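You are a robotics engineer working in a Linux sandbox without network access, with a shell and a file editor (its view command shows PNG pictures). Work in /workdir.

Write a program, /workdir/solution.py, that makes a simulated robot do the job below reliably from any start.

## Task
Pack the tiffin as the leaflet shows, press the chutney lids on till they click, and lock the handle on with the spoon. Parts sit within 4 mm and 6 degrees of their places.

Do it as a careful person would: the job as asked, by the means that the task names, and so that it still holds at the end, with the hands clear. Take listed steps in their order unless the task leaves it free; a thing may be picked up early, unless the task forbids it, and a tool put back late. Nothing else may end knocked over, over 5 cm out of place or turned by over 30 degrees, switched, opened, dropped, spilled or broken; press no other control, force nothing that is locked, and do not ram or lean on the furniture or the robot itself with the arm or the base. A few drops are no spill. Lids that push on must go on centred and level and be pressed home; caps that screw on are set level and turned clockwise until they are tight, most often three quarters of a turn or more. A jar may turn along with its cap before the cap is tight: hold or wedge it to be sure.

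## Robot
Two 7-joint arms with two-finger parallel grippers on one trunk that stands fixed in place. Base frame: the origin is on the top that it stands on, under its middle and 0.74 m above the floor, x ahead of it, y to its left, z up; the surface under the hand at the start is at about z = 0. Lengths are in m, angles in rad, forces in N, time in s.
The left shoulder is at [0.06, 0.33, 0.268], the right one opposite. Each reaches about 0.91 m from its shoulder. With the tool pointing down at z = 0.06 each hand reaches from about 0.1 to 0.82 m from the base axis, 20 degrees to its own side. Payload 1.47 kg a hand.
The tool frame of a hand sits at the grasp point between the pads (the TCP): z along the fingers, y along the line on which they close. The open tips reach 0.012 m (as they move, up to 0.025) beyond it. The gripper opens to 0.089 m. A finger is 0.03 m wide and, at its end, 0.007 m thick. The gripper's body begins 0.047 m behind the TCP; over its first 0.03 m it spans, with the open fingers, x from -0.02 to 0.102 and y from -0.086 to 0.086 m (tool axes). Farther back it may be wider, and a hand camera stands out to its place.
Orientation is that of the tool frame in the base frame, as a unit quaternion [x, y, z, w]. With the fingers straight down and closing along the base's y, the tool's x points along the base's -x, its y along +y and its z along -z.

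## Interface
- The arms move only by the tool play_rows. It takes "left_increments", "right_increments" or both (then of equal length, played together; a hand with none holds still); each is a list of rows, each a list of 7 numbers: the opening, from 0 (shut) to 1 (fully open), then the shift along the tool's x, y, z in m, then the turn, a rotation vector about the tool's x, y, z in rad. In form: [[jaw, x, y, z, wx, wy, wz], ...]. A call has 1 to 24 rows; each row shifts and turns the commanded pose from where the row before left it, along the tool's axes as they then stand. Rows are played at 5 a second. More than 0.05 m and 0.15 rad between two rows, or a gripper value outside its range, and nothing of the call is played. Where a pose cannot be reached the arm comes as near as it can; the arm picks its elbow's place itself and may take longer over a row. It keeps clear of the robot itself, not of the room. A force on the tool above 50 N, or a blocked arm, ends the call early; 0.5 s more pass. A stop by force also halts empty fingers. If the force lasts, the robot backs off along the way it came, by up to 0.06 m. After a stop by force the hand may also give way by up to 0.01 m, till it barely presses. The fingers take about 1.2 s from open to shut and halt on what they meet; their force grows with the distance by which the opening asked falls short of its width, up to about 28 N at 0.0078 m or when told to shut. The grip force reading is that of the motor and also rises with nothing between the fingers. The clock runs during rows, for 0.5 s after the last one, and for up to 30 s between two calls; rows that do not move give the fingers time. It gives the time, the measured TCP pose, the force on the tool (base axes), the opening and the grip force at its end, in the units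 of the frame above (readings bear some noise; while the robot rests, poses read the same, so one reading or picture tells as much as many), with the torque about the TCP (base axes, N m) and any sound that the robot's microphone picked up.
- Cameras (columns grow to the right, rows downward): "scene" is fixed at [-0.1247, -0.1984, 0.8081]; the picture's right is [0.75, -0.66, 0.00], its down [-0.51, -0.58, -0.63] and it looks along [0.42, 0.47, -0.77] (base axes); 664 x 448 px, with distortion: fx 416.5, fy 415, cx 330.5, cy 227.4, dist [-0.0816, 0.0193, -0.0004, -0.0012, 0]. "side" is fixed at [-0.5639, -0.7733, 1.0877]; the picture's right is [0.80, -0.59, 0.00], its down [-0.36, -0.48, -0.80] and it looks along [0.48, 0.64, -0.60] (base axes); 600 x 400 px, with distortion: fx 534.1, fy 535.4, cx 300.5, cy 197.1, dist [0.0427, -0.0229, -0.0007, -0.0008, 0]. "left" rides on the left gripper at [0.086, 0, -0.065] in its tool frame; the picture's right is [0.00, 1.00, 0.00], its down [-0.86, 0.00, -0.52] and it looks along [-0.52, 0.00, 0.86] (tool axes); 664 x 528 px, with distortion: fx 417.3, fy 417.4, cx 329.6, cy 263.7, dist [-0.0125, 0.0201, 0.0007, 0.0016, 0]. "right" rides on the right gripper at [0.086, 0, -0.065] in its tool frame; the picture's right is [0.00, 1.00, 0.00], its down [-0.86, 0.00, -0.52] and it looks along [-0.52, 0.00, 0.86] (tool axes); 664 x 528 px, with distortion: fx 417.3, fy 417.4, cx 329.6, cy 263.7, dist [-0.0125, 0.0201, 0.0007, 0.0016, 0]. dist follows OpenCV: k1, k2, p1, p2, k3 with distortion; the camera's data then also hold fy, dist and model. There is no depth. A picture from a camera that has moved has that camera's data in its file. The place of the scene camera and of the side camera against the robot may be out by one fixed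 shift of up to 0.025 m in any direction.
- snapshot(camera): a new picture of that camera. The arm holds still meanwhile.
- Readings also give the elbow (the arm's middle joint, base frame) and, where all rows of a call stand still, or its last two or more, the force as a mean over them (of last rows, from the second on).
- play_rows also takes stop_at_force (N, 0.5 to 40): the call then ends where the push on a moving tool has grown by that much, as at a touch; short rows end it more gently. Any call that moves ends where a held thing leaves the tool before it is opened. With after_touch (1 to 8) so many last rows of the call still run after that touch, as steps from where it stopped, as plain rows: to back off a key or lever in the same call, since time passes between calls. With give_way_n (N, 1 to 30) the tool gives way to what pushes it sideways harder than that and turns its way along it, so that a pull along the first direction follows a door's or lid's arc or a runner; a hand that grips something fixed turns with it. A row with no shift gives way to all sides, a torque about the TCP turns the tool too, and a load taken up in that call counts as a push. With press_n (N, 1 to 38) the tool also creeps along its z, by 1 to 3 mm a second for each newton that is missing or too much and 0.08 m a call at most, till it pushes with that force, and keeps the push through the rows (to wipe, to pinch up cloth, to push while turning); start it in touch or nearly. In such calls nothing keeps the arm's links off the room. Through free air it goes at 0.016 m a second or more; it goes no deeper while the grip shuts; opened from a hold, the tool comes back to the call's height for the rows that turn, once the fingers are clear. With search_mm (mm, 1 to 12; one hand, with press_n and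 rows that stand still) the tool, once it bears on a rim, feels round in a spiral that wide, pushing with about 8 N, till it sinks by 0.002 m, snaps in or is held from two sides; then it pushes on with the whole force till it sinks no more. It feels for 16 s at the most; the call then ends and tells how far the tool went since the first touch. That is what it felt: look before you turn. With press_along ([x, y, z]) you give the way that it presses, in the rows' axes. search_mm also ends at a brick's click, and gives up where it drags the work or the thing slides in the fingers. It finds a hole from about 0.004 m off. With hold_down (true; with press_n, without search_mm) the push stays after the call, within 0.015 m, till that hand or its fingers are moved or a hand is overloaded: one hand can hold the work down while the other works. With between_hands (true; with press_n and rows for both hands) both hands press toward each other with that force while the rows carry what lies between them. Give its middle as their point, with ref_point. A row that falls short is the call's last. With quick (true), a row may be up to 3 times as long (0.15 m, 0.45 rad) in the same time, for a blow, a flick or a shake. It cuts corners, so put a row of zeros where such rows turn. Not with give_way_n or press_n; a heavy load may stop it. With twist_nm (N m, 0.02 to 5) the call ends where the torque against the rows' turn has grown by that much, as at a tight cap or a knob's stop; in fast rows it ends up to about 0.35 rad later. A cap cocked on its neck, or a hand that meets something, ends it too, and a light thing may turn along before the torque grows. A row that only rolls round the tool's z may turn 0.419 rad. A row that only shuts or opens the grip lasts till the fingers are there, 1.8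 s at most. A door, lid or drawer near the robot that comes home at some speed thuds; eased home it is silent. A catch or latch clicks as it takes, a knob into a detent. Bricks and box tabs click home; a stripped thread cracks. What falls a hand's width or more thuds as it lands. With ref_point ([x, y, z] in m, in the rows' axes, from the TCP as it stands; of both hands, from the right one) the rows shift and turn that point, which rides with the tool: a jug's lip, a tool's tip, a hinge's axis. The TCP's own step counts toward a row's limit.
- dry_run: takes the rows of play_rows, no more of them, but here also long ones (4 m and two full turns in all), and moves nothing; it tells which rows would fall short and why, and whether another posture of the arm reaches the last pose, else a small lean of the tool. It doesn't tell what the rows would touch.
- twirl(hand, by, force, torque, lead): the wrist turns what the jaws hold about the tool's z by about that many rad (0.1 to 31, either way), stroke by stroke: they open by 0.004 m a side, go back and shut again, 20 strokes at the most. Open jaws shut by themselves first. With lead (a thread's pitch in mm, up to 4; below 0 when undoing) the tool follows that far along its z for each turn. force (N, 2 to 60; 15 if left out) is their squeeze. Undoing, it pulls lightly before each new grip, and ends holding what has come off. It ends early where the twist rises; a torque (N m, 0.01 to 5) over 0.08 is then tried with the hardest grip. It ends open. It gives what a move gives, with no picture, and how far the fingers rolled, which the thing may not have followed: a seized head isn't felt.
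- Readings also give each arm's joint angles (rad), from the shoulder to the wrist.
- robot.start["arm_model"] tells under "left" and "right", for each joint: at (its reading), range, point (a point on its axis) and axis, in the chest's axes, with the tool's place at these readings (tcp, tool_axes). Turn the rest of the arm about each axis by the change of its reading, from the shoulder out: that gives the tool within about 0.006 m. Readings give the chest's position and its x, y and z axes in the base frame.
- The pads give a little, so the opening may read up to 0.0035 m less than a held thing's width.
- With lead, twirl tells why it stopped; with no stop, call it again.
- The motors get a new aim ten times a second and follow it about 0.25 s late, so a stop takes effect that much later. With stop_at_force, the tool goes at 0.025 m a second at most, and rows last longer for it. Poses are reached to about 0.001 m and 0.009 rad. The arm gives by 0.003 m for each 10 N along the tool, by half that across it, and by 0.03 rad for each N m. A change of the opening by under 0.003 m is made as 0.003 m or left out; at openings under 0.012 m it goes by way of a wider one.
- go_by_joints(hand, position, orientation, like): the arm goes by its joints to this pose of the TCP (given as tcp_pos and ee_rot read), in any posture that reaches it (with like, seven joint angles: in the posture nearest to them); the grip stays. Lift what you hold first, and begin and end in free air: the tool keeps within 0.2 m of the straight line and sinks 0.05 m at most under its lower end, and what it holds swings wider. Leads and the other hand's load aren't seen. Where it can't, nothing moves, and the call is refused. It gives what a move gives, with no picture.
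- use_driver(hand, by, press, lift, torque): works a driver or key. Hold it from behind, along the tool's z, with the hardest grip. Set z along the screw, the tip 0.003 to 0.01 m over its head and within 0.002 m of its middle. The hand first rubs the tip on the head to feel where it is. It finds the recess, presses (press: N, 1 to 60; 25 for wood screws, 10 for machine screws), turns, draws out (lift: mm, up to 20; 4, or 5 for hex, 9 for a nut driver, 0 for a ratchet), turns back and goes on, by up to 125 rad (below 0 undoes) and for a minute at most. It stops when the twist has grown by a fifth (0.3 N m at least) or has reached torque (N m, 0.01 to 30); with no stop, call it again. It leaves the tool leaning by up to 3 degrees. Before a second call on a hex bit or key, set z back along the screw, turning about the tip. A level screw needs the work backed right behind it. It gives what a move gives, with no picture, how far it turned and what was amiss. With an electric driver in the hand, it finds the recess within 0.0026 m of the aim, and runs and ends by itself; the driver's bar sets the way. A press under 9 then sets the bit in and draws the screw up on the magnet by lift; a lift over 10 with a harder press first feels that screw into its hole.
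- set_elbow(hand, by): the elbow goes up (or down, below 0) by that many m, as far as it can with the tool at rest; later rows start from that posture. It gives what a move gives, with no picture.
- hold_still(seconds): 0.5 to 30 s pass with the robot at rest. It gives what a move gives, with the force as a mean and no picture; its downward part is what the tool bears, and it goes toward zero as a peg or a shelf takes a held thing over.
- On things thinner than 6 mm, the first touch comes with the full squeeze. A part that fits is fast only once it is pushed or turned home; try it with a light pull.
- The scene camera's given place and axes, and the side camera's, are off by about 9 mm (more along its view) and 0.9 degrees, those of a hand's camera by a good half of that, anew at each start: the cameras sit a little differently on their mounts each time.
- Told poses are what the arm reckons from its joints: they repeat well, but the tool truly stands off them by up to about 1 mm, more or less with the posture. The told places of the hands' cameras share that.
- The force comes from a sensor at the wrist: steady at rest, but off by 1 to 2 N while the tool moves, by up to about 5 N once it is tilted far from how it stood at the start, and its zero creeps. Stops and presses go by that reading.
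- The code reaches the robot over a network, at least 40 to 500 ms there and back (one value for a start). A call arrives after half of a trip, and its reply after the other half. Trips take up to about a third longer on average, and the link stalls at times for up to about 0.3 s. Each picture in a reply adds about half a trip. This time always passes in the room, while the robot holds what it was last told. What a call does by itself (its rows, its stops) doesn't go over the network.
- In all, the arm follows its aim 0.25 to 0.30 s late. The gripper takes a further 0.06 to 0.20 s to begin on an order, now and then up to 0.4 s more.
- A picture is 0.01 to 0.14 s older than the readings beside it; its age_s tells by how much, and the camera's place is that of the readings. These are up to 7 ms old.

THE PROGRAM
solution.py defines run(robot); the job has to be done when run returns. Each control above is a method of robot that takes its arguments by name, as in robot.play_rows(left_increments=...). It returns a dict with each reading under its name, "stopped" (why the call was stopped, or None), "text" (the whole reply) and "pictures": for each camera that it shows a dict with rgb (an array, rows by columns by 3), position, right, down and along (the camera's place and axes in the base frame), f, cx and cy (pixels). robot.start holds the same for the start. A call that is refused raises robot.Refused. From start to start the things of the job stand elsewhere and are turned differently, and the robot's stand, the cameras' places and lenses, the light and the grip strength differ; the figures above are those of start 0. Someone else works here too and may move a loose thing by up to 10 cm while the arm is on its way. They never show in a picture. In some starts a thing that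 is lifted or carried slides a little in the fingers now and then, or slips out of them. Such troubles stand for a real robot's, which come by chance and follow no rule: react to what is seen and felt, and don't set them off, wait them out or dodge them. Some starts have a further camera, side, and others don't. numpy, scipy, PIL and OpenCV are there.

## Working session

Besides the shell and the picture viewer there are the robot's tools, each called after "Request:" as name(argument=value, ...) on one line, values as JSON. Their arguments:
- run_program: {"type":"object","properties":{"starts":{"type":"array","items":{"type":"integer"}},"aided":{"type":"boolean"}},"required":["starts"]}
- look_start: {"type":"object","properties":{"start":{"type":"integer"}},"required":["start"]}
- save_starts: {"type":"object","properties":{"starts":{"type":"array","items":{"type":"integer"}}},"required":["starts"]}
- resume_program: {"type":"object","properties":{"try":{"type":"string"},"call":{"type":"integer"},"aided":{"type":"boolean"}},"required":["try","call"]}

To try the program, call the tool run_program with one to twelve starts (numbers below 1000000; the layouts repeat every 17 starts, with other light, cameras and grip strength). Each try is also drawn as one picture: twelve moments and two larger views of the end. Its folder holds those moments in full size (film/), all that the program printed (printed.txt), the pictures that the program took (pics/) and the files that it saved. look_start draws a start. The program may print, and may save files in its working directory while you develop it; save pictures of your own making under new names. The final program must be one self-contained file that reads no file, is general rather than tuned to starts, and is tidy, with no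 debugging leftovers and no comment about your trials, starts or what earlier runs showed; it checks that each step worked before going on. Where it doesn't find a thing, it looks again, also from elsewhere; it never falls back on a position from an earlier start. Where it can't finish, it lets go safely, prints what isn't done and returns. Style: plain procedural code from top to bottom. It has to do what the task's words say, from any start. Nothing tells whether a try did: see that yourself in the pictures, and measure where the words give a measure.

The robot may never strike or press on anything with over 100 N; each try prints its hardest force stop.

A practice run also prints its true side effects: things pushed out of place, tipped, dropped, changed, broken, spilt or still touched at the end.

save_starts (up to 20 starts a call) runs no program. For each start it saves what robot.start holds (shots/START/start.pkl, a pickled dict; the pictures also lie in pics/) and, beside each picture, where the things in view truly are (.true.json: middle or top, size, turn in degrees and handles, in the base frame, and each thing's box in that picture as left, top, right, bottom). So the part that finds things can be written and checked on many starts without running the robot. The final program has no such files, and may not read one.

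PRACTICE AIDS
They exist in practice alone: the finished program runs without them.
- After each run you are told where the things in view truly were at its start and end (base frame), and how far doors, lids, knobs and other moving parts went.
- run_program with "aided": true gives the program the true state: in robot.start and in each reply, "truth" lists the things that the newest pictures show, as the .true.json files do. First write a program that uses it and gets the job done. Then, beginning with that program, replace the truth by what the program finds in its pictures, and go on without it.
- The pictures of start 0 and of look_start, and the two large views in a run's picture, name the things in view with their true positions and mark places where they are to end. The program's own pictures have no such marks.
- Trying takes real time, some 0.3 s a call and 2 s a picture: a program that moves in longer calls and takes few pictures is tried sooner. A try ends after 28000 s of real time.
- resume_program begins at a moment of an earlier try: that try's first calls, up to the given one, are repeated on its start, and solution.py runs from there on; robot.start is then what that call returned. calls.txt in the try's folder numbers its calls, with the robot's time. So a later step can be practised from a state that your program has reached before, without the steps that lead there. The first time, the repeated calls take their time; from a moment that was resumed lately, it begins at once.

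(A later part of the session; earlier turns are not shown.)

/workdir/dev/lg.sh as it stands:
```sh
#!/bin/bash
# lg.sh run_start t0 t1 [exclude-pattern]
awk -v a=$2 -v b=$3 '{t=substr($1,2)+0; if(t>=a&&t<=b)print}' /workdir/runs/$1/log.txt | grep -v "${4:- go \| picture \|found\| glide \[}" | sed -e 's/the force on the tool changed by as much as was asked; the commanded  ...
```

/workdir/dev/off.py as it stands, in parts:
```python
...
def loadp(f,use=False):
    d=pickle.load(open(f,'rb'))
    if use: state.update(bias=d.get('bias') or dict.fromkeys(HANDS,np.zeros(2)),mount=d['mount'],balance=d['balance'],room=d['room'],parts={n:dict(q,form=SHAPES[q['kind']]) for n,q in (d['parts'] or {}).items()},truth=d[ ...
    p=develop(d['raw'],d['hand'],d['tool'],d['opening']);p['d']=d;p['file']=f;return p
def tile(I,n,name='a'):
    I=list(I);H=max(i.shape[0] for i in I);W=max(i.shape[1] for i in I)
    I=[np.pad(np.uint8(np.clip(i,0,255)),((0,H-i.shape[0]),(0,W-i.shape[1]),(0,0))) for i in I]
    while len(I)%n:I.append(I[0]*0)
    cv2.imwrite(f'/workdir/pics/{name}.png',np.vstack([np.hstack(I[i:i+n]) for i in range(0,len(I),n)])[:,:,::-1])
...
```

Request:
run_program(starts=[65,66,67,68,69,70,71,72])

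```text
start 65: the program ran to its end; ended at 3034 s after 1407 calls; force stops 0; side effects: none; picture: runs/058_start65/film.png
truly, at the start (base frame, m): tiffin carrier middle [0.174, 0.013, 0.09], turned -94.0 degrees; two-part tiffin tin middle [0.275, 0.213, 0.025], turned -123.0 degrees; two-part tiffin tin middle [0.262, 0.415, 0.025], turned 47.0 degrees; four-part tiffin tin middle [0.443, 0.289, 0.025], turned -93.0 degrees; shallow tiffin cover middle [0.461, 0.093, 0.009], turned -94.0 degrees; carrying handle middle [0.464, -0.041, 0.025], turned 0.0 degrees; locking spoon middle [0.503, -0.212, 0.019], turned -83.0 degrees; cheela roll middle [0.282, -0.135, 0.015], turned 2.0 degrees; cheela roll middle [0.286, -0.194, 0.015], turned 7.0 degrees; laddu middle [0.259, -0.255, 0.019], turned 94.0 degrees; laddu middle [0.263, -0.317, 0.019], turned 164.0 degrees; laddu middle [0.321, -0.251, 0.019], turned -126.0 degrees; laddu middle [0.325, -0.313, 0.019], turned -56.0 degrees; mint chutney pot middle [0.293, -0.002, 0.014], turned 115.0 degrees; tomato chutney pot middle [0.417, -0.187, 0.014], turned 112.0 degrees; chutney pot lid middle [0.582, -0.353, 0.005], turned -109.0 degrees
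truly, at the end (base frame, m): tiffin carrier middle [0.169, 0.014, 0.09], turned -91.0 degrees; two-part tiffin tin middle [0.17, 0.014, 0.029], turned -92.0 degrees; two-part tiffin tin middle [0.169, 0.015, 0.073], turned 89.0 degrees; four-part tiffin tin middle [0.169, 0.014, 0.117], turned -91.0 degrees; shallow tiffin cover middle [0.168, 0.014, 0.145], turned 89.0 degrees; carrying handle middle [0.168, 0.013, 0.178], turned 88.0 degrees; locking spoon middle [0.168, 0.0, 0.161], turned -92.0 degrees; cheela roll middle [0.188, 0.013, 0.021], turned -91.0 degrees; cheela roll middle [0.148, 0.014, 0.021], turned 88.0 degrees; laddu middle [0.192, 0.035, 0.112], turned -65.0 degrees; laddu middle [0.145, -0.009, 0.112], turned -159.0 degrees; laddu middle [0.147, 0.037, 0.112], turned 141.0 degrees; laddu middle [0.19, -0.006, 0.112], turned 97.0 degrees; mint chutney pot middle [0.14, 0.014, 0.068], turned 114.0 degrees; tomato chutney pot middle [0.198, 0.012, 0.068], turned -174.0 degrees; chutney pot lid middle [0.14, 0.014, 0.08], turned 100.0 degrees
The tiffin is packed and locked.
{'left the tool': 1, 'lowered': 28, ' plan ': 40}

start 66: the program ran to its end; ended at 2262 s after 1200 calls; force stops 0; side effects: none; picture: runs/058_start66/film.png
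truly, at the start (base frame, m): tiffin carrier middle [0.242, 0.297, 0.09], turned 115.0 degrees; two-part tiffin tin middle [0.169, 0.485, 0.025], turned -78.0 degrees; two-part tiffin tin middle [0.183, 0.676, 0.025], turned 37.0 degrees; four-part tiffin tin middle [0.497, 0.624, 0.025], turned -104.0 degrees; shallow tiffin cover middle [0.457, 0.405, 0.009], turned -88.0 degrees; carrying handle middle [0.46, 0.263, 0.025], turned -2.0 degrees; locking spoon middle [0.498, 0.085, 0.019], turned -84.0 degrees; cheela roll middle [0.205, 0.14, 0.015], turned 0.0 degrees; cheela roll middle [0.207, 0.08, 0.015], turned 5.0 degrees; laddu middle [0.178, 0.02, 0.019], turned 92.0 degrees; laddu middle [0.179, -0.042, 0.019], turned 162.0 degrees; laddu middle [0.239, 0.022, 0.019], turned -128.0 degrees; laddu middle [0.241, -0.04, 0.019], turned -58.0 degrees; mint chutney pot middle [0.349, 0.03, 0.014], turned 36.0 degrees; tomato chutney pot middle [0.631, 0.055, 0.014], turned -64.0 degrees; chutney pot lid middle [0.552, -0.004, 0.005], turned -5.0 degrees
truly, at the end (base frame, m): tiffin carrier middle [0.241, 0.297, 0.09], turned 116.0 degrees; two-part tiffin tin middle [0.241, 0.298, 0.029], turned -64.0 degrees; two-part tiffin tin middle [0.241, 0.298, 0.073], turned 116.0 degrees; four-part tiffin tin middle [0.242, 0.298, 0.117], turned 117.0 degrees; shallow tiffin cover middle [0.241, 0.297, 0.145], turned 117.0 degrees; carrying handle middle [0.241, 0.298, 0.178], turned -64.0 degrees; locking spoon middle [0.249, 0.284, 0.161], turned -64.0 degrees; cheela roll middle [0.259, 0.306, 0.021], turned 116.0 degrees; cheela roll middle [0.221, 0.288, 0.021], turned -63.0 degrees; laddu middle [0.232, 0.267, 0.112], turned -131.0 degrees; laddu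 middle [0.251, 0.327, 0.112], turned -111.0 degrees; laddu middle [0.212, 0.307, 0.112], turned 162.0 degrees; laddu middle [0.271, 0.289, 0.112], turned 124.0 degrees; mint chutney pot middle [0.216, 0.286, 0.068], turned 16.0 degrees; tomato chutney pot middle [0.266, 0.311, 0.068], turned 17.0 degrees; chutney pot lid middle [0.216, 0.286, 0.08], turned 23.0 degrees
The tiffin is packed and locked.
{'refused': 2, 'fall short': 3, 'lowered': 21, ' plan ': 33}

start 67: the program ran to its end; ended at 3106 s after 1728 calls; force stops 0; side effects: none; picture: runs/058_start67/film.png
truly, at the start (base frame, m): tiffin carrier middle [0.162, 0.006, 0.09], turned -75.0 degrees; two-part tiffin tin middle [0.309, 0.188, 0.025], turned -88.0 degrees; two-part tiffin tin middle [0.334, 0.352, 0.025], turned -2.0 degrees; four-part tiffin tin middle [0.503, 0.341, 0.025], turned -180.0 degrees; shallow tiffin cover middle [0.462, 0.089, 0.009], turned -88.0 degrees; carrying handle middle [0.464, -0.041, 0.025], turned 0.0 degrees; locking spoon middle [0.512, -0.225, 0.019], turned -88.0 degrees; cheela roll middle [0.309, -0.143, 0.015], turned -4.0 degrees; cheela roll middle [0.307, -0.203, 0.015], turned 1.0 degrees; laddu middle [0.274, -0.261, 0.019], turned 88.0 degrees; laddu middle [0.272, -0.323, 0.019], turned 158.0 degrees; laddu middle [0.336, -0.263, 0.019], turned -132.0 degrees; laddu middle [0.334, -0.325, 0.019], turned -62.0 degrees; mint chutney pot middle [0.61, -0.278, 0.014], turned -16.0 degrees; tomato chutney pot middle [0.165, -0.187, 0.014], turned 86.0 degrees; chutney pot lid middle [0.434, -0.174, 0.005], turned -143.0 degrees
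truly, at the end (base frame, m): tiffin carrier middle [0.167, 0.008, 0.09], turned -67.0 degrees; two-part tiffin tin middle [0.167, 0.009, 0.073], turned -67.0 degrees; two-part tiffin tin middle [0.167, 0.009, 0.029], turned 113.0 degrees; four-part tiffin tin middle [0.503, 0.341, 0.025], turned -180.0 degrees; shallow tiffin cover middle [0.462, 0.089, 0.009], turned -88.0 degrees; carrying handle middle [0.464, -0.041, 0.025], turned 0.0 degrees; locking spoon middle [0.512, -0.225, 0.019], turned -88.0 degrees; cheela roll middle [0.186, 0.016, 0.021], turned 114.0 degrees; cheela roll middle [0.148, 0.0, 0.021], turned -67.0 degrees; laddu middle [0.274, -0.261, 0.019], turned 88.0 degrees; laddu middle [0.272, -0.323, 0.019], turned 158.0 degrees; laddu middle [0.336, -0.263, 0.019], turned -132.0 degrees; laddu middle [0.334, -0.325, 0.019], turned -62.0 degrees; mint chutney pot middle [0.142, -0.001, 0.068], turned 145.0 degrees; tomato chutney pot middle [0.203, 0.005, 0.068], turned -45.0 degrees; chutney pot lid middle [0.434, -0.174, 0.005], turned -143.0 degrees
[744] no way red pot
Not in place: red lid, green lid, upper tin, first laddu, second laddu, third laddu, fourth laddu, cover, handle, spoon, red pot
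{'FAILED': 9, 'search': 28, 'left the tool': 1, 'thud': 1, 'lowered': 390, ' plan ': 20}

start 68: the program ran to its end; ended at 2536 s after 1335 calls; force stops 0; side effects: none; picture: runs/058_start68/film.png
truly, at the start (base frame, m): tiffin carrier middle [0.254, 0.364, 0.09], turned -90.0 degrees; two-part tiffin tin middle [0.098, 0.518, 0.025], turned 175.0 degrees; two-part tiffin tin middle [0.176, 0.673, 0.025], turned -169.0 degrees; four-part tiffin tin middle [0.386, 0.739, 0.025], turned 137.0 degrees; shallow tiffin cover middle [0.396, 0.47, 0.009], turned -89.0 degrees; carrying handle middle [0.411, 0.322, 0.025], turned -2.0 degrees; locking spoon middle [0.45, 0.132, 0.019], turned -87.0 degrees; cheela roll middle [0.236, 0.238, 0.015], turned -4.0 degrees; cheela roll middle [0.234, 0.178, 0.015], turned 1.0 degrees; laddu middle [0.2, 0.121, 0.019], turned 88.0 degrees; laddu middle [0.197, 0.059, 0.019], turned 158.0 degrees; laddu middle [0.262, 0.118, 0.019], turned -132.0 degrees; laddu middle [0.259, 0.056, 0.019], turned -62.0 degrees; mint chutney pot middle [0.124, -0.072, 0.014], turned -138.0 degrees; tomato chutney pot middle [0.381, 0.17, 0.014], turned 24.0 degrees; chutney pot lid middle [0.628, 0.04, 0.005], turned 91.0 degrees
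truly, at the end (base frame, m): tiffin carrier middle [0.252, 0.365, 0.09], turned -91.0 degrees; two-part tiffin tin middle [0.252, 0.365, 0.029], turned 89.0 degrees; two-part tiffin tin middle [0.252, 0.365, 0.073], turned -92.0 degrees; four-part tiffin tin middle [0.251, 0.365, 0.117], turned -91.0 degrees; shallow tiffin cover middle [0.251, 0.364, 0.145], turned 88.0 degrees; carrying handle middle [0.252, 0.366, 0.178], turned -91.0 degrees; locking spoon middle [0.252, 0.35, 0.161], turned -92.0 degrees; cheela roll middle [0.23, 0.366, 0.021], turned -91.0 degrees; cheela roll middle [0.272, 0.365, 0.021], turned 89.0 degrees; laddu middle [0.275, 0.389, 0.112], turned 79.0 degrees; laddu middle [0.23, 0.342, 0.112], turned 19.0 degrees; laddu middle [0.272, 0.342, 0.112], turned -68.0 degrees; laddu middle [0.23, 0.385, 0.112], turned -69.0 degrees; mint chutney pot middle [0.222, 0.366, 0.068], turned -154.0 degrees; tomato chutney pot middle [0.279, 0.364, 0.068], turned -158.0 degrees; chutney pot lid middle [0.222, 0.366, 0.08], turned -16.0 degrees
The tiffin is packed and locked.
{'refused': 2, 'FAILED': 2, 'search': 8, 'lowered': 16, ' plan ': 30}

start 69: the program ran to its end; ended at 4802 s after 1957 calls; force stops 0; side effects: none; picture: runs/058_start69/film.png
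truly, at the start (base frame, m): tiffin carrier middle [0.249, 0.307, 0.09], turned -83.0 degrees; two-part tiffin tin middle [0.197, 0.485, 0.025], turned 16.0 degrees; two-part tiffin tin middle [0.236, 0.679, 0.025], turned -130.0 degrees; four-part tiffin tin middle [0.459, 0.606, 0.025], turned -98.0 degrees; shallow tiffin cover middle [0.435, 0.398, 0.009], turned -108.0 degrees; carrying handle middle [0.441, 0.237, 0.025], turned 4.0 degrees; locking spoon middle [0.433, 0.0, 0.019], turned -89.0 degrees; cheela roll middle [0.236, 0.155, 0.015], turned -23.0 degrees; cheela roll middle [0.215, 0.098, 0.015], turned -18.0 degrees; laddu middle [0.165, 0.054, 0.019], turned 69.0 degrees; laddu middle [0.143, -0.004, 0.019], turned 139.0 degrees; laddu middle [0.223, 0.032, 0.019], turned -151.0 degrees; laddu middle [0.201, -0.026, 0.019], turned -81.0 degrees; mint chutney pot middle [0.555, 0.045, 0.014], turned -1.0 degrees; tomato chutney pot middle [0.495, -0.065, 0.014], turned 173.0 degrees; chutney pot lid middle [0.36, -0.053, 0.005], turned -92.0 degrees
truly, at the end (base frame, m): tiffin carrier middle [0.245, 0.307, 0.09], turned -80.0 degrees; two-part tiffin tin middle [0.244, 0.307, 0.073], turned -80.0 degrees; two-part tiffin tin middle [0.244, 0.307, 0.029], turned -80.0 degrees; four-part tiffin tin middle [0.244, 0.307, 0.117], turned 100.0 degrees; shallow tiffin cover middle [0.435, 0.398, 0.009], turned -108.0 degrees; carrying handle middle [0.441, 0.237, 0.025], turned 4.0 degrees; locking spoon middle [0.433, 0.0, 0.019], turned -89.0 degrees; cheela roll middle [0.264, 0.31, 0.021], turned -81.0 degrees; cheela roll middle [0.224, 0.303, 0.021], turned 100.0 degrees; laddu middle [0.262, 0.335, 0.112], turned -5.0 degrees; laddu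 middle [0.218, 0.327, 0.112], turned 43.0 degrees; laddu middle [0.271, 0.288, 0.112], turned -54.0 degrees; laddu middle [0.284, 0.215, 0.014], turned 104.0 degrees; mint chutney pot middle [0.216, 0.304, 0.068], turned 93.0 degrees; tomato chutney pot middle [0.271, 0.312, 0.068], turned 33.0 degrees; chutney pot lid middle [0.216, 0.304, 0.08], turned 173.0 degrees
Not in place: fourth laddu, cover, handle, spoon
{'FAILED': 1, 'search': 142, 'left the tool': 2, 'thud': 1, 'lowered': 16, ' plan ': 58}

start 70: the program ran to its end; ended at 2135 s after 1144 calls; force stops 0; side effects: none; picture: runs/058_start70/film.png
truly, at the start (base frame, m): tiffin carrier middle [0.257, 0.213, 0.09], turned 25.0 degrees; two-part tiffin tin middle [0.208, 0.401, 0.025], turned 80.0 degrees; two-part tiffin tin middle [0.222, 0.595, 0.025], turned 169.0 degrees; four-part tiffin tin middle [0.463, 0.556, 0.025], turned 17.0 degrees; shallow tiffin cover middle [0.449, 0.304, 0.009], turned -70.0 degrees; carrying handle middle [0.464, 0.159, 0.025], turned 0.0 degrees; locking spoon middle [0.446, -0.107, 0.019], turned -83.0 degrees; cheela roll middle [0.284, 0.056, 0.015], turned -2.0 degrees; cheela roll middle [0.284, -0.004, 0.015], turned 3.0 degrees; laddu middle [0.253, -0.063, 0.019], turned 90.0 degrees; laddu middle [0.253, -0.125, 0.019], turned 160.0 degrees; laddu middle [0.315, -0.063, 0.019], turned -130.0 degrees; laddu middle [0.315, -0.125, 0.019], turned -60.0 degrees; mint chutney pot middle [0.076, 0.159, 0.014], turned -172.0 degrees; tomato chutney pot middle [0.585, -0.073, 0.014], turned 130.0 degrees; chutney pot lid middle [0.618, -0.163, 0.005], turned 76.0 degrees
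truly, at the end (base frame, m): tiffin carrier middle [0.258, 0.213, 0.09], turned 26.0 degrees; two-part tiffin tin middle [0.258, 0.214, 0.029], turned 26.0 degrees; two-part tiffin tin middle [0.259, 0.214, 0.073], turned -153.0 degrees; four-part tiffin tin middle [0.258, 0.214, 0.117], turned 26.0 degrees; shallow tiffin cover middle [0.257, 0.214, 0.145], turned 27.0 degrees; carrying handle middle [0.257, 0.213, 0.178], turned 27.0 degrees; locking spoon middle [0.272, 0.221, 0.161], turned 26.0 degrees; cheela roll middle [0.25, 0.231, 0.021], turned -153.0 degrees; cheela roll middle [0.267, 0.196, 0.021], turned 27.0 degrees; laddu middle [0.287, 0.203, 0.112], turned 168.0 degrees; laddu middle [0.228, 0.224, 0.112], turned -59.0 degrees; laddu middle [0.268, 0.244, 0.112], turned 51.0 degrees; laddu middle [0.248, 0.185, 0.112], turned 28.0 degrees; mint chutney pot middle [0.271, 0.188, 0.068], turned -42.0 degrees; tomato chutney pot middle [0.245, 0.239, 0.068], turned -158.0 degrees; chutney pot lid middle [0.271, 0.188, 0.08], turned -121.0 degrees
The tiffin is packed and locked.
{'lowered': 25, ' plan ': 28}

start 71: the program ran to its end; ended at 2124 s after 1128 calls; force stops 0; side effects: none; picture: runs/058_start71/film.png
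truly, at the start (base frame, m): tiffin carrier middle [0.295, 0.005, 0.09], turned -87.0 degrees; two-part tiffin tin middle [0.228, 0.185, 0.025], turned 70.0 degrees; two-part tiffin tin middle [0.218, 0.373, 0.025], turned 118.0 degrees; four-part tiffin tin middle [0.5, 0.364, 0.025], turned -94.0 degrees; shallow tiffin cover middle [0.436, 0.17, 0.009], turned -79.0 degrees; carrying handle middle [0.459, -0.034, 0.025], turned 2.0 degrees; locking spoon middle [0.489, -0.243, 0.019], turned -89.0 degrees; cheela roll middle [0.322, -0.168, 0.015], turned -1.0 degrees; cheela roll middle [0.323, -0.228, 0.015], turned 4.0 degrees; laddu middle [0.293, -0.287, 0.019], turned 91.0 degrees; laddu middle [0.293, -0.349, 0.019], turned 161.0 degrees; laddu middle [0.355, -0.286, 0.019], turned -129.0 degrees; laddu middle [0.355, -0.348, 0.019], turned -59.0 degrees; mint chutney pot middle [0.436, -0.15, 0.014], turned 88.0 degrees; tomato chutney pot middle [0.085, -0.205, 0.014], turned -88.0 degrees; chutney pot lid middle [0.582, -0.243, 0.005], turned -152.0 degrees
truly, at the end (base frame, m): tiffin carrier middle [0.294, 0.004, 0.09], turned -87.0 degrees; two-part tiffin tin middle [0.294, 0.005, 0.029], turned 93.0 degrees; two-part tiffin tin middle [0.294, 0.004, 0.073], turned 92.0 degrees; four-part tiffin tin middle [0.294, 0.004, 0.117], turned 93.0 degrees; shallow tiffin cover middle [0.293, 0.004, 0.145], turned 93.0 degrees; carrying handle middle [0.294, 0.005, 0.178], turned -88.0 degrees; locking spoon middle [0.295, -0.011, 0.161], turned -87.0 degrees; cheela roll middle [0.275, 0.005, 0.021], turned -87.0 degrees; cheela roll middle [0.314, 0.006, 0.021], turned -87.0 degrees; laddu middle [0.27, -0.018, 0.112], turned 150.0 degrees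; laddu middle [0.315, 0.029, 0.112], turned 93.0 degrees; laddu middle [0.319, -0.017, 0.112], turned -36.0 degrees; laddu middle [0.27, 0.025, 0.112], turned -87.0 degrees; mint chutney pot middle [0.265, 0.002, 0.068], turned -45.0 degrees; chutney pot lid middle [0.265, 0.002, 0.08], turned 117.0 degrees; chutney pot lid middle [0.323, 0.004, 0.08], turned 162.0 degrees
The tiffin is packed and locked.
{'search': 4, 'left the tool': 1, 'lowered': 15, ' plan ': 28}

start 72: the program ran to its end; ended at 2269 s after 1084 calls; force stops 0; side effects: none; picture: runs/058_start72/film.png
truly, at the start (base frame, m): tiffin carrier middle [0.132, 0.089, 0.09], turned 10.0 degrees; two-part tiffin tin middle [0.249, 0.271, 0.025], turned -104.0 degrees; two-part tiffin tin middle [0.144, 0.485, 0.025], turned -116.0 degrees; four-part tiffin tin middle [0.37, 0.441, 0.025], turned 7.0 degrees; shallow tiffin cover middle [0.407, 0.268, 0.009], turned -95.0 degrees; carrying handle middle [0.316, 0.126, 0.025], turned -5.0 degrees; locking spoon middle [0.459, -0.131, 0.019], turned -90.0 degrees; cheela roll middle [0.216, -0.062, 0.015], turned 12.0 degrees; cheela roll middle [0.23, -0.12, 0.015], turned 17.0 degrees; laddu middle [0.214, -0.185, 0.019], turned 104.0 degrees; laddu middle [0.229, -0.245, 0.019], turned 174.0 degrees; laddu middle [0.275, -0.17, 0.019], turned -116.0 degrees; laddu middle [0.29, -0.23, 0.019], turned -46.0 degrees; mint chutney pot middle [0.383, -0.095, 0.014], turned 86.0 degrees; tomato chutney pot middle [0.558, -0.272, 0.014], turned 1.0 degrees; chutney pot lid middle [0.407, 0.009, 0.005], turned 103.0 degrees
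truly, at the end (base frame, m): tiffin carrier middle [0.133, 0.086, 0.09], turned 13.0 degrees; two-part tiffin tin middle [0.133, 0.087, 0.029], turned 13.0 degrees; two-part tiffin tin middle [0.132, 0.087, 0.073], turned 14.0 degrees; four-part tiffin tin middle [0.132, 0.086, 0.117], turned 13.0 degrees; shallow tiffin cover middle [0.133, 0.086, 0.145], turned 14.0 degrees; carrying handle middle [0.132, 0.085, 0.178], turned -167.0 degrees; locking spoon middle [0.148, 0.089, 0.161], turned 13.0 degrees; cheela roll middle [0.137, 0.067, 0.021], turned 13.0 degrees; cheela roll middle [0.129, 0.106, 0.021], turned 13.0 degrees; laddu middle [0.106, 0.103, 0.112], turned 17.0 degrees; laddu middle [0.159, 0.069, 0.112], turned 2.0 degrees; laddu middle [0.116, 0.059, 0.112], turned -112.0 degrees; laddu middle [0.149, 0.112, 0.112], turned -142.0 degrees; mint chutney pot middle [0.139, 0.057, 0.068], turned -50.0 degrees; tomato chutney pot middle [0.125, 0.112, 0.068], turned 149.0 degrees; chutney pot lid middle [0.139, 0.057, 0.08], turned 26.0 degrees
The tiffin is packed and locked.
{'lowered': 24, ' plan ': 25}
```

```bash
cd /workdir; ls runs/058_start67 | grep -v pkl; grep -n " seen \|FAILED\|left the tool\|thud\|no way" runs/058_start67/log.txt | cut -c1-170 | head -30
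```

```text
calls.txt
film
film.png
log.txt
pics
printed.txt
solution.py
179:[310.8] ! lower tin r seen [-0.2 -0.1] true None
230:[393.8] ! first roll r seen [0.3 2. ] true None
256:[436.2] ! first roll r seen [0.1 0.1] true None
308:[516.7] ! second roll r seen [-0.6 -2.7] true None
339:[564.0] ! second roll r seen [ 0.5 -1.8] true None
392:[666.4] ! middle tin r seen [-0.5 -1.4] true None
429:[729.8]  said play_rows heard: thud
430:[729.8]  said play_rows stopped in row 4 (left hand): the held thing left the tool; the commanded pose is now the measured one
438:[734.6] ! FAILED red pot None
450:[744.4] ! red pot l seen [17.3  3.9] true None
452:[744.4] ! no way red pot
453:[744.4] ! red pot l seen [17.3  3.9] true None
515:[835.7] ! green pot r seen [0.4 1.1] true None
752:[1060.7] ! FAILED red lid None
784:[1121.3] ! red lid r seen [16.9  3.4] true None
1021:[1345.4] ! FAILED red lid None
1052:[1405.1] ! red lid r seen [16.8  3.5] true None
1291:[1632.9] ! FAILED red lid None
1322:[1687.4] ! red lid r seen [16.8  3.5] true None
1559:[1913.2] ! FAILED red lid None
1590:[1967.7] ! red lid r seen [16.8  3.5] true None
1826:[2194.5] ! FAILED red lid None
1857:[2249.3] ! red lid r seen [16.8  3.3] true None
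2093:[2475.8] ! FAILED red lid None
2125:[2532.3] ! red lid r seen [16.7  2.7] true None
2363:[2771.8] ! FAILED red lid None
2394:[2829.6] ! red lid r seen [16.6  2.9] true None
2631:[3067.3] ! FAILED red lid None
```

```bash
cd /workdir; grep -n " seen \|FAILED\|left the tool\|thud\|no way" runs/058_start69/log.txt | cut -c1-150 | sed -n '14,32p'; echo; grep -n "FAILED\|left the tool\|thud\|no way\|refused" runs/058_start6[568]/log.txt runs/058_start71/log.txt | cut -c1-250
```

```text
829:[1426.4] ! green lid l seen [-0.6  0.4] true None
856:[1471.7] ! green lid l seen [-1.5 -0.1] true None
918:[1593.0] ! upper tin l seen [-0.3 -0.5] true None
985:[1712.0] ! first laddu l seen [1.2 0.7] true None
1033:[1806.9]  said go_by_joints heard: thud
1034:[1806.9]  said go_by_joints stopped (left hand): the held thing left the tool; the commanded pose is now the measured one
1035:[1806.9] ! go left [-2.39  0.62  2.74  2.55  2.89 -1.18  2.63] 1.056 stopped (left hand): the held thing left the tool; the commanded pose is now
1048:[1819.2] ! FAILED second laddu None
1079:[1878.0] ! second laddu l seen [115.3  52.7] true None
1154:[2012.8] ! second laddu l seen [-2.  -0.9] true None
1227:[2136.4] ! third laddu l seen [-1.8  0.2] true None
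1267:[2222.9] ! fourth laddu l seen [71.1 52.5] true None
1307:[2307.5] ! fourth laddu l seen [71.1 52.8] true None
1346:[2393.7] ! fourth laddu l seen [71.1 52.7] true None
1385:[2482.3] ! fourth laddu l seen [70.8 52.8] true None
1425:[2569.8] ! fourth laddu l seen [75.1 49.4] true None
1460:[2651.7] ! fourth laddu l seen [75.2 49.4] true None
1494:[2737.6] ! fourth laddu l seen [75.5 49.4] true None
1529:[2822.6] ! fourth laddu l seen [75.3 49.3] true None

runs/058_start65/log.txt:1305:[2317.2]  said play_rows stopped in row 4 (right hand): the held thing left the tool; the commanded pose is now the measured one
runs/058_start66/log.txt:403:[628.4]  refused right [ 1.3164  0.6156 -0.      1.2093  0.      1.3167  2.5332] it found no way there; nothing moved
runs/058_start66/log.txt:406:[631.0]  refused right [ 1.3164  0.6156 -0.      1.2093  0.      1.3167  2.5332] it found no way there; nothing moved
runs/058_start68/log.txt:259:[467.4]  refused left [-2.6992  0.5745  2.6898  2.5313  2.8787 -1.1508 -1.396 ] it found no way there; nothing moved
runs/058_start68/log.txt:262:[468.7]  refused left [-2.6992  0.5745  2.6898  2.5313  2.8787 -1.1508 -1.396 ] it found no way there; nothing moved
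runs/058_start68/log.txt:1311:[2221.1] ! FAILED spoon None
runs/058_start68/log.txt:1421:[2368.9] ! FAILED spoon None
runs/058_start71/log.txt:1131:[1775.4]  said play_rows stopped in row 5 (right hand): the held thing left the tool; the commanded pose is now the measured one
```

```bash
cd /workdir; dev/lg.sh 058_start67 700 745 "route\| go " | cut -c1-200| head -40; echo; dev/lg.sh 058_start69 1800 1880 "route\| go \| glide \[" | cut -c1-170 | head -30; echo;  dev/lg.sh 058_start69 2136 2310 "route\| go \| glide \[" | cut -c1-170 | head -50
```

```text
[700.4] glide [ 167.4 -185.7 93.1] [-0.3 0.2 -1.1 -1.4 -2.4 -2.2] [-0.2 -0.1 -0.2] 0.054
[701.4] picture 63 left pick red pot
[701.4] track red pot 0.79 moved [ 0.1 0.7 0. -0. -0. 0. ] true None pick red pot
[703.0] glide [ 167.6 -186.4 72.1] [-0. -0.6 -1. -1.4 -2.4 -2.2] [-0.2 -0.2 0.1] 0.054
[706.4] glide [ 167.8 -186.5 36.3] [-0.2 -0. -0.6 -1.4 -2.4 -2.2] [-0.3 -0.2 0.2] 0.054
[706.4] pick miss [ 0. -0.2 -0.2]
[709.8] grip 0.0345 0.038 6.5 [-0.4 0.1 0.3]
[710.7] glide [ 167.8 -186.5 42.3] [-0.1 -0.6 -0.7 -1.4 -2.4 -2.2] [-0.5 0. -0.4] 0.038
[711.7] picture 64 left pick red pot
[720.5] glide [ 167.8 -186.5 229. ] [ 0.1 -0.3 1. -1.4 -2.4 -2.2] [-0.3 -0.1 -0.6] 0.038
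[726.3] glide [184.4 12.5 229. ] [-0.1 -0.6 0.3 2. 0.3 2.2] [-0.4 -0.2 -0.5] 0.0383
[727.4] picture 65 left hold red pot
[727.4] hold red pot 0.25 0.84 off grip [ 6.7 1.3 1.4 1.2 -17.3 -0. ] slid [ 5.6 -1. 10.3 0.9 13.3 -0.2] true None 0.0383
[727.4] track middle tin 0.95 moved [ 0.2 0.2 -0. -0. -0. 1.9] true None hold red pot
[728.5] glide [184. 12.1 238. ] [ 0.3 0.3 0.4 3.7 -3.5 3.9] [-0.1 0.1 -0.5] 0.0383
[729.8] said play_rows heard: thud
[729.8] said play_rows stopped in row 4 (left hand): the held thing left the tool; the commanded pose is now the measured one
[729.8] glide stop [-0.1 -0.2 70.9] [-0.4 -0.2 -0.2]
[730.8] glide [183.9 11.9 229. ] [ 0.2 0.3 -0.6 2. 0.3 0. ] [-0.3 -0.2 -0.1] 0.0347
[731.6] glide [184. 12.1 229. ] [ 0.4 0.1 -0.2 1.7 -3.8 3.9] [-0.2 -0.2 -0.1] 0.0347
[732.6] picture 66 left hold red pot
[732.6] hold red pot 0.43 0.46 off grip [ 8.1 1.5 1.4 -0.8 6.2 0. ] slid [ 7.7 -1.2 -6.2 -0.4 48. -0.2] true None 0.0347
[733.6] glide [184. 12.1 232. ] [ 0.3 0.1 -0.1 3.7 -3.5 3.9] [-0.2 -0.2 -0.1] 0.0347
[734.6] picture 67 left failed
[734.6] ! FAILED red pot None
[737.0] glide [184. 12.1 235. ] [ 0.4 -0. -0.1 0.7 4.1 3.9] [-0.3 -0.2 -0.2] 0.0439
[738.9] picture 68 left inspect
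[744.4] picture 69 left inspect
[744.4] track red pot 0.76 moved [17.6 4.5 0. -0. 0. 0. ] true None inspect
[744.4] track carrier 0.69 moved [-0.1 -0.4 0.3 0. 0. 11.8] true None inspect
[744.4] track middle tin 0.94 moved [ 0.4 1. -0.4 0. 0. -14.2] true None inspect
[744.4] track red pot 0.76 moved [-0.4 -0.6 0. -0. 0. 0. ] true None inspect
[744.4] ! red pot l seen [17.3 3.9] true None
[744.4] plan red pot inf None None None False
[744.4] ! no way red pot
[744.4] ! red pot l seen [17.3 3.9] true None
[744.4] plan green pot 1.8 right [0.0927 0.2709 0. 1.6955 0. 1.1752 2.4489] [ 1.3511 -0.454 -0. 2.4729 -0. 1.1227 1.0928] False

[1806.9] said go_by_joints heard: thud
[1806.9] said go_by_joints stopped (left hand): the held thing left the tool; the commanded pose is now the measured one
[1813.4] picture 130 left hold second laddu
[1813.4] hold second laddu 0.06 0.16 off grip [-2.5 0.7 1.2 0. -0. 0. ] slid [ 0.3 -0. 3.7 0.1 7. -0. ] true None 0.0291
[1816.8] picture 131 left hold second laddu
[1816.8] hold second laddu 0.08 0.22 off grip [-2.5 0.7 1.2 0. -0. 0. ] slid [ 0.2 -0. 5.8 0. 10.3 0. ] true None 0.0291
[1819.2] picture 132 left failed
[1819.2] ! FAILED second laddu None
[1841.6] REBASE [-1. 0.4 1.8]
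[1857.6] picture 133 left inspect
[1865.6] picture 134 left inspect
[1865.6] track second laddu 0.0 moved [ 8.1 4.7 0. 0. 0. -0. ] true None inspect
[1865.6] track second laddu 0.0 moved [ 7.9 3.3 -0. -0. 0. -0. ] true None inspect
[1865.6] track second laddu 0.0 moved [-5.8 4.9 0. -0. -0. -0. ] true None inspect
[1865.6] track carrier 0.69 moved [ 0.1 0. 0.6 0. 0. -6.1] true None inspect
[1865.6] track upper tin 0.86 moved [ 0.2 -0. -0.7 0. 0. 5.5] true None inspect
[1865.6] track first laddu 0.78 moved [-0.1 0. 0. -0. -0. -0. ] true None inspect
[1868.8] picture 135 left search
[1873.7] picture 136 left search
[1878.0] picture 137 left search
[1878.0] ! search second laddu 0 0.71 [ 0.2908 0.2206 -0.0001] None
[1878.0] ! second laddu l seen [115.3 52.7] true None
[1878.0] plan second laddu 4.1 left [ 0.0664 0.3746 1.5202 1.9765 2.7346 -1.1764 -0.6092] [-2.3882 0.6171 2.7384 2.5512 2.8934 -1.1797 2.6271] False

[2136.4] picture 155 left inspect
[2136.4] track carrier 0.65 moved [-0.3 -0.1 0.2 0. 0. -2.2] true None inspect
[2136.4] track upper tin 0.88 moved [ 0.1 1.1 -0.2 0. -0. -0.7] true None inspect
[2136.4] track first laddu 0.78 moved [-0. 0.1 0. -0. -0. 0. ] true None inspect
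[2136.4] track second laddu 0.76 moved [-0. 0.2 0. -0. 0. -0. ] true None inspect
[2136.4] track third laddu 0.76 moved [-1.9 -0.4 -0. -0. -0. 0. ] true None inspect
[2136.4] ! third laddu l seen [-1.8 0.2] true None
[2136.4] plan fourth laddu 3.1 left [ 0.2207 -0.6344 0.2407 2.5938 0. 1.3231 -0.7471] None False
[2176.4] REBASE [-1.3 2.3 -0.7]
[2182.7] said play_rows stopped in row 22 (left hand): FORCE
[2182.7] glide stop [0.5 0. 1. ] [-0.3 -0.5 1.3]
[2183.7] bear [ 0.2 -0.3 1.9]
[2185.6] drag [4.2 0.2] [-0.4 -0.5 0.7]
[2187.2] drag [ 0.6 -0.1] [-0.4 -0.6 0.9]
[2188.4] drag [0.6 0. ] [-0.4 -0.4 0.8]
[2189.8] drag [-0.2 0.4] [-0.3 -0.4 1. ]
[2196.6] REBASE [-0.6 0.3 1.8]
[2202.4] picture 156 left inspect
[2208.3] picture 157 left inspect
[2208.3] track fourth laddu 0.0 moved [-6.3 5.3 0. -0. -0. -0. ] true None inspect
[2208.3] track carrier 0.68 moved [-0.1 0.1 0.3 0. -0. -3.4] true None inspect
[2208.3] track upper tin 0.89 moved [ 0.3 -0. -0.3 0. 0. 5.5] true None inspect
[2208.3] track first laddu 0.77 moved [-0.2 -0. 0. -0. -0. -0. ] true None inspect
[2208.3] track second laddu 0.77 moved [-0.2 0. 0. 0. 0. -0. ] true None inspect
[2208.3] track third laddu 0.77 moved [-0. -0. 0. -0. -0. -0.] true None inspect
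[2211.5] picture 158 left search
[2218.4] picture 159 left search
[2222.9] picture 160 left search
[2222.9] ! search fourth laddu 0 0.75 [0.2711 0.2887 0.0974] None
[2222.9] ! search fourth laddu 0 0.71 [0.2619 0.3343 0.0976] None
[2222.9] ! search fourth laddu 0 0.69 [ 0.2906 0.2209 -0.0001] None
[2222.9] ! fourth laddu l seen [71.1 52.5] true None
[2222.9] plan fourth laddu 3.2 left [ 0.2201 -0.6356 0.2405 2.5945 0. 1.3233 -0.748 ] None False
[2256.8] REBASE [-1.1 1.9 -0.6]
[2266.6] said play_rows stopped in row 19 (left hand): FORCE
[2266.6] glide stop [0.8 0.1 2.1] [-0.6 -0.7 3.2]
[2267.5] bear [ 0.6 -0.1 0.1]
[2268.4] bear [0.4 0.2 2.6]
[2270.3] drag [ 3.5 -0.2] [ 0.3 -0.6 3.4]
[2271.8] drag [1.6 0. ] [-0.4 -0.6 0.7]
[2273.2] drag [ 0. -0.3] [-0.5 -0.8 0.8]
[2274.5] drag [ 0. -0.3] [-0.2 -0.6 0.9]
[2286.9] picture 161 left inspect
[2292.8] picture 162 left inspect
[2292.8] track fourth laddu 0.0 moved [-6.8 4.8 0. 0. -0. 0. ] true None inspect
[2292.8] track carrier 0.65 moved [ 0. -0.1 -0.3 -0. 0. 1.9] true None inspect
[2292.8] track upper tin 0.87 moved [-0.2 -0. -0. 0. 0. -3.4] true None inspect
[2292.8] track first laddu 0.77 moved [ 0. -0. 0. -0. 0. -0.] true None inspect
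[2292.8] track second laddu 0.73 moved [ 0.1 -0. 0. -0. 0. -0. ] true None inspect
[2292.8] track third laddu 0.77 moved [-0. 0.2 -0. -0. 0. -0. ] true None inspect
```

```bash
cd /workdir; cat > /tmp/v.py <<'E'
exec(open('dev/off.py').read())
I=[]
for f in ('058_start67/p065','058_start67/p069','058_start69/p158','058_start69/p160'):
    p=loadp(f'runs/{f}.pkl',True)
    I.append(cv2.resize(p['raw'][::-1,::-1],None,fx=0.7,fy=0.7,interpolation=cv2.INTER_AREA))
tile(I,2)
E
python3 /tmp/v.py;  dev/lg.sh 058_start68 2100 2540 "route\| go \|glide \[\|picture\|said\|glide stop" | cut -c1-170 | head -70
```

```text
[2103.3] hold handle 0.68 0.68 off grip [ 0.2 -0.3 -0.2 8.7 -4. 1.4] slid [-0.1 0. 0. -1.6 2.1 0.9] true None 0.0135
[2103.3] track carrier 0.81 moved [ 0. 0.1 0. 0. -0. -6.7] true None hold handle
[2117.5] lowered handle [0. 0.] 1.1 at [0.3 0.2] lead [ 0. -0.1 -0.1] [ 0.4 -0.1 0.5] [-0.01, 0.1, 0.0]
[2118.6] hold handle 0.72 0.72 off grip [ 0.2 -0.3 -0.2 8.7 -4. 1.4] slid [-0.3 0.2 0.1 -5. 1.5 0.1] true None 0.0135
[2129.3] track carrier 0.74 moved [-0.3 -0.2 0.2 -0. -0. -1.5] true None inspect
[2129.3] track cover 0.59 moved [ 0.1 -0.2 -0.2 0. -0. -15.4] true None inspect
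[2129.3] track handle 0.8 moved [ 0.4 0.8 0.8 -0. -0. 3.7] true None inspect
[2129.3] ! handle l seen [0.4 0.8] true None
[2129.3] plan spoon 0.5 left [ 1.5064 0.6133 -0.9233 1.5609 -0. 1.5767 -0.9279] [-0.257 -0.403 1.2469 2.3011 -0. 1.4652 -0.7052] False
[2146.2] track spoon 0.92 moved [-0.6 -0.3 -0. -0. -0. 0.8] true None pick spoon
[2151.1] pick miss [ 0.3 -0.3 -0.3]
[2154.2] grip 0.018000000000000002 0.0267 25.8 [ 0.4 -0.5 0.6]
[2169.1] hold spoon 0.41 0.51 off grip [ 0.2 0.2 -0.7 -4. -7.8 -4.6] slid [ 0.2 0.1 -1.9 1.6 -63.1 -0.3] true None 0.0267
[2169.1] track carrier 0.9 moved [-0.1 0.2 0. -0. -0. 1.8] true None hold spoon
[2171.2] hold spoon 0.39 0.5 off grip [ 0.4 0.3 -0.8 -4.2 -5.4 -7.1] slid [ -0.1 -0.1 -9.3 2. -99.1 -2.9] true None 0.0267
[2171.2] track carrier 0.9 moved [-0.2 0.1 0. -0. -0. 1.5] true None hold spoon
[2176.8] poke 0.0645 0.3 0 True [ 0.2 -0.3 0.5] None
[2184.6] poke -0.0615 0.3 0 False [ 0.1 -0.5 1.4] None
[2187.5] poke -0.0615 1.8 0 False [ 0.6 -0.3 0.4] None
[2190.1] poke -0.0615 -1.2 0 False [ 0.2 -0.4 0.5] None
[2193.0] poke -0.0615 3.3 0 False [ 0.1 -0.4 0.9] None
[2195.7] poke -0.0615 -2.7 0 False [ 0.3 -0.3 0.8] None
[2200.2] poke -0.0615 4.8 0 False [ 0.2 -0.5 0.8] None
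[2204.7] poke -0.0615 6.3 0 False [ 0.3 -0.6 0.9] None
[2208.2] poke -0.0615 2 3 False [ 0.3 -0.5 1. ] None
[2212.7] poke -0.0615 2 -3 False [ 0.2 -0.3 0.9] None
[2221.1] ! FAILED spoon None
[2257.1] track spoon 0.13 moved [ 1.3 -2.6 -0. 0. 0. -50.1] true None inspect
[2257.1] track carrier 0.75 moved [ -1.1 -0.4 -0.3 -0. -0. -10.4] true None inspect
[2257.1] track cover 0.62 moved [-0.2 0.2 0.1 -0. -0. 27.6] true None inspect
[2257.1] track handle 0.84 moved [-1.6 0.2 -0.1 -0. -0. -2. ] true None inspect
[2275.8] ! search spoon 0 0.95 [0.4478 0.1367 0.0157] None
[2275.8] ! spoon l seen [209.3 199.1] true None
[2275.8] plan spoon 0.5 left [ 1.511 0.6047 -0.9331 1.5772 0. 1.5747 -0.9212] [-0.2268 -0.4078 1.226 2.3125 -0. 1.4627 -0.7085] False
[2295.1] track spoon 0.93 moved [-1.3 0.6 -0. -0. -0. -0.8] true None pick spoon
[2300.0] pick miss [ 0.2 -0.2 0.7]
[2303.0] grip 0.018000000000000002 0.0267 25.6 [ 0.1 -0.6 1.1]
[2310.3] REBASE [-0. -0.2 2.1]
[2317.9] hold spoon 0.37 0.47 off grip [-0.2 -0.4 -0.3 4.3 -6.9 6.3] slid [ -0.2 0.2 -5.9 0.1 -25.1 3.5] true None 0.0267
[2317.9] track carrier 0.79 moved [-0.9 0. 0. -0. -0. 0. ] true None hold spoon
[2319.8] hold spoon 0.43 0.55 off grip [ 0.1 -0.4 -0.6 1.1 -7.9 4.7] slid [ -0.6 -0.1 -7.4 4.9 -30.9 -2.4] true None 0.0267
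[2319.8] track carrier 0.89 moved [-0.7 0.1 0. -0. -0. 0.5] true None hold spoon
[2322.5] poke 0.0645 0.3 0 False [ 0.1 -0.9 0.2] None
[2327.5] poke 0.0645 1.8 0 True [ 0.5 -0.7 -0.1] None
[2335.7] poke -0.0615 0.3 0 False [ 0.1 -0.9 1.2] None
[2338.5] poke -0.0615 1.8 0 False [ 0.2 -0.9 0.5] None
[2341.1] poke -0.0615 -1.2 0 False [-0.1 -0.2 0.8] None
[2343.8] poke -0.0615 3.3 0 False [ 0.2 -0.8 0.3] None
[2346.6] poke -0.0615 -2.7 0 False [ 0.1 -1.3 0.7] None
[2350.4] poke -0.0615 4.8 0 False [ 0.2 -0.3 0.7] None
[2355.1] poke -0.0615 6.3 0 False [-0.1 -0.5 0.7] None
[2358.0] poke -0.0615 2 3 False [ 0.1 -0.5 0.4] None
[2360.7] poke -0.0615 2 -3 False [-0.1 -0.4 1. ] None
[2368.9] ! FAILED spoon None
[2405.8] track spoon 0.14 moved [ 1.8 -1. -0. 0. 0. -54.7] true None inspect
[2405.8] track carrier 0.73 moved [ 0. -0.3 0.3 -0. -0. -7.9] true None inspect
[2405.8] track cover 0.62 moved [-0.1 -0.1 -0. -0. 0. 0.4] true None inspect
[2405.8] track handle 0.81 moved [-0.4 -0.1 0. -0. -0. -0.8] true None inspect
[2424.4] ! search spoon 0 0.95 [0.446 0.1399 0.0153] None
[2424.4] ! spoon l seen [204.6 199.3] true None
[2424.4] plan spoon 0.6 left [ 1.5206 0.5984 -0.9438 1.5915 0. 1.571 -0.9195] [-0.207 -0.4105 1.2138 2.3176 -0. 1.4631 -0.71 ] False
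[2443.0] track spoon 0.93 moved [-1.2 0.4 -0. -0. -0. 0. ] true None pick spoon
[2447.7] pick miss [0.1 0.1 0.7]
[2450.8] grip 0.018000000000000002 0.0267 25.3 [-0.7 -0.4 0.4]
[2465.6] hold spoon 0.46 0.51 off grip [ -0.5 0.3 -0.4 -3.4 -11.6 -4.7] slid [ -0.2 0.1 -1.6 3.3 -70.5 -1.5] true None 0.0267
[2465.6] track carrier 0.77 moved [-0.4 -0.1 -0. -0. -0. 0.9] true None hold spoon
[2467.6] hold spoon 0.49 0.49 off grip [-0.5 0.2 -0.2 -2.1 -9. -3.8] slid [-0.2 0. 0.2 -0.8 -0.1 1.1] true None 0.0267
[2467.6] track carrier 0.83 moved [-0.5 0. -0. -0. -0. -0.7] true None hold spoon
[2472.3] poke 0.0645 0.3 0 True [ 0.2 -0.4 0.3] None
[2482.6] poke -0.0615 0.3 0 True [-0.1 -0.8 0.7] None
```

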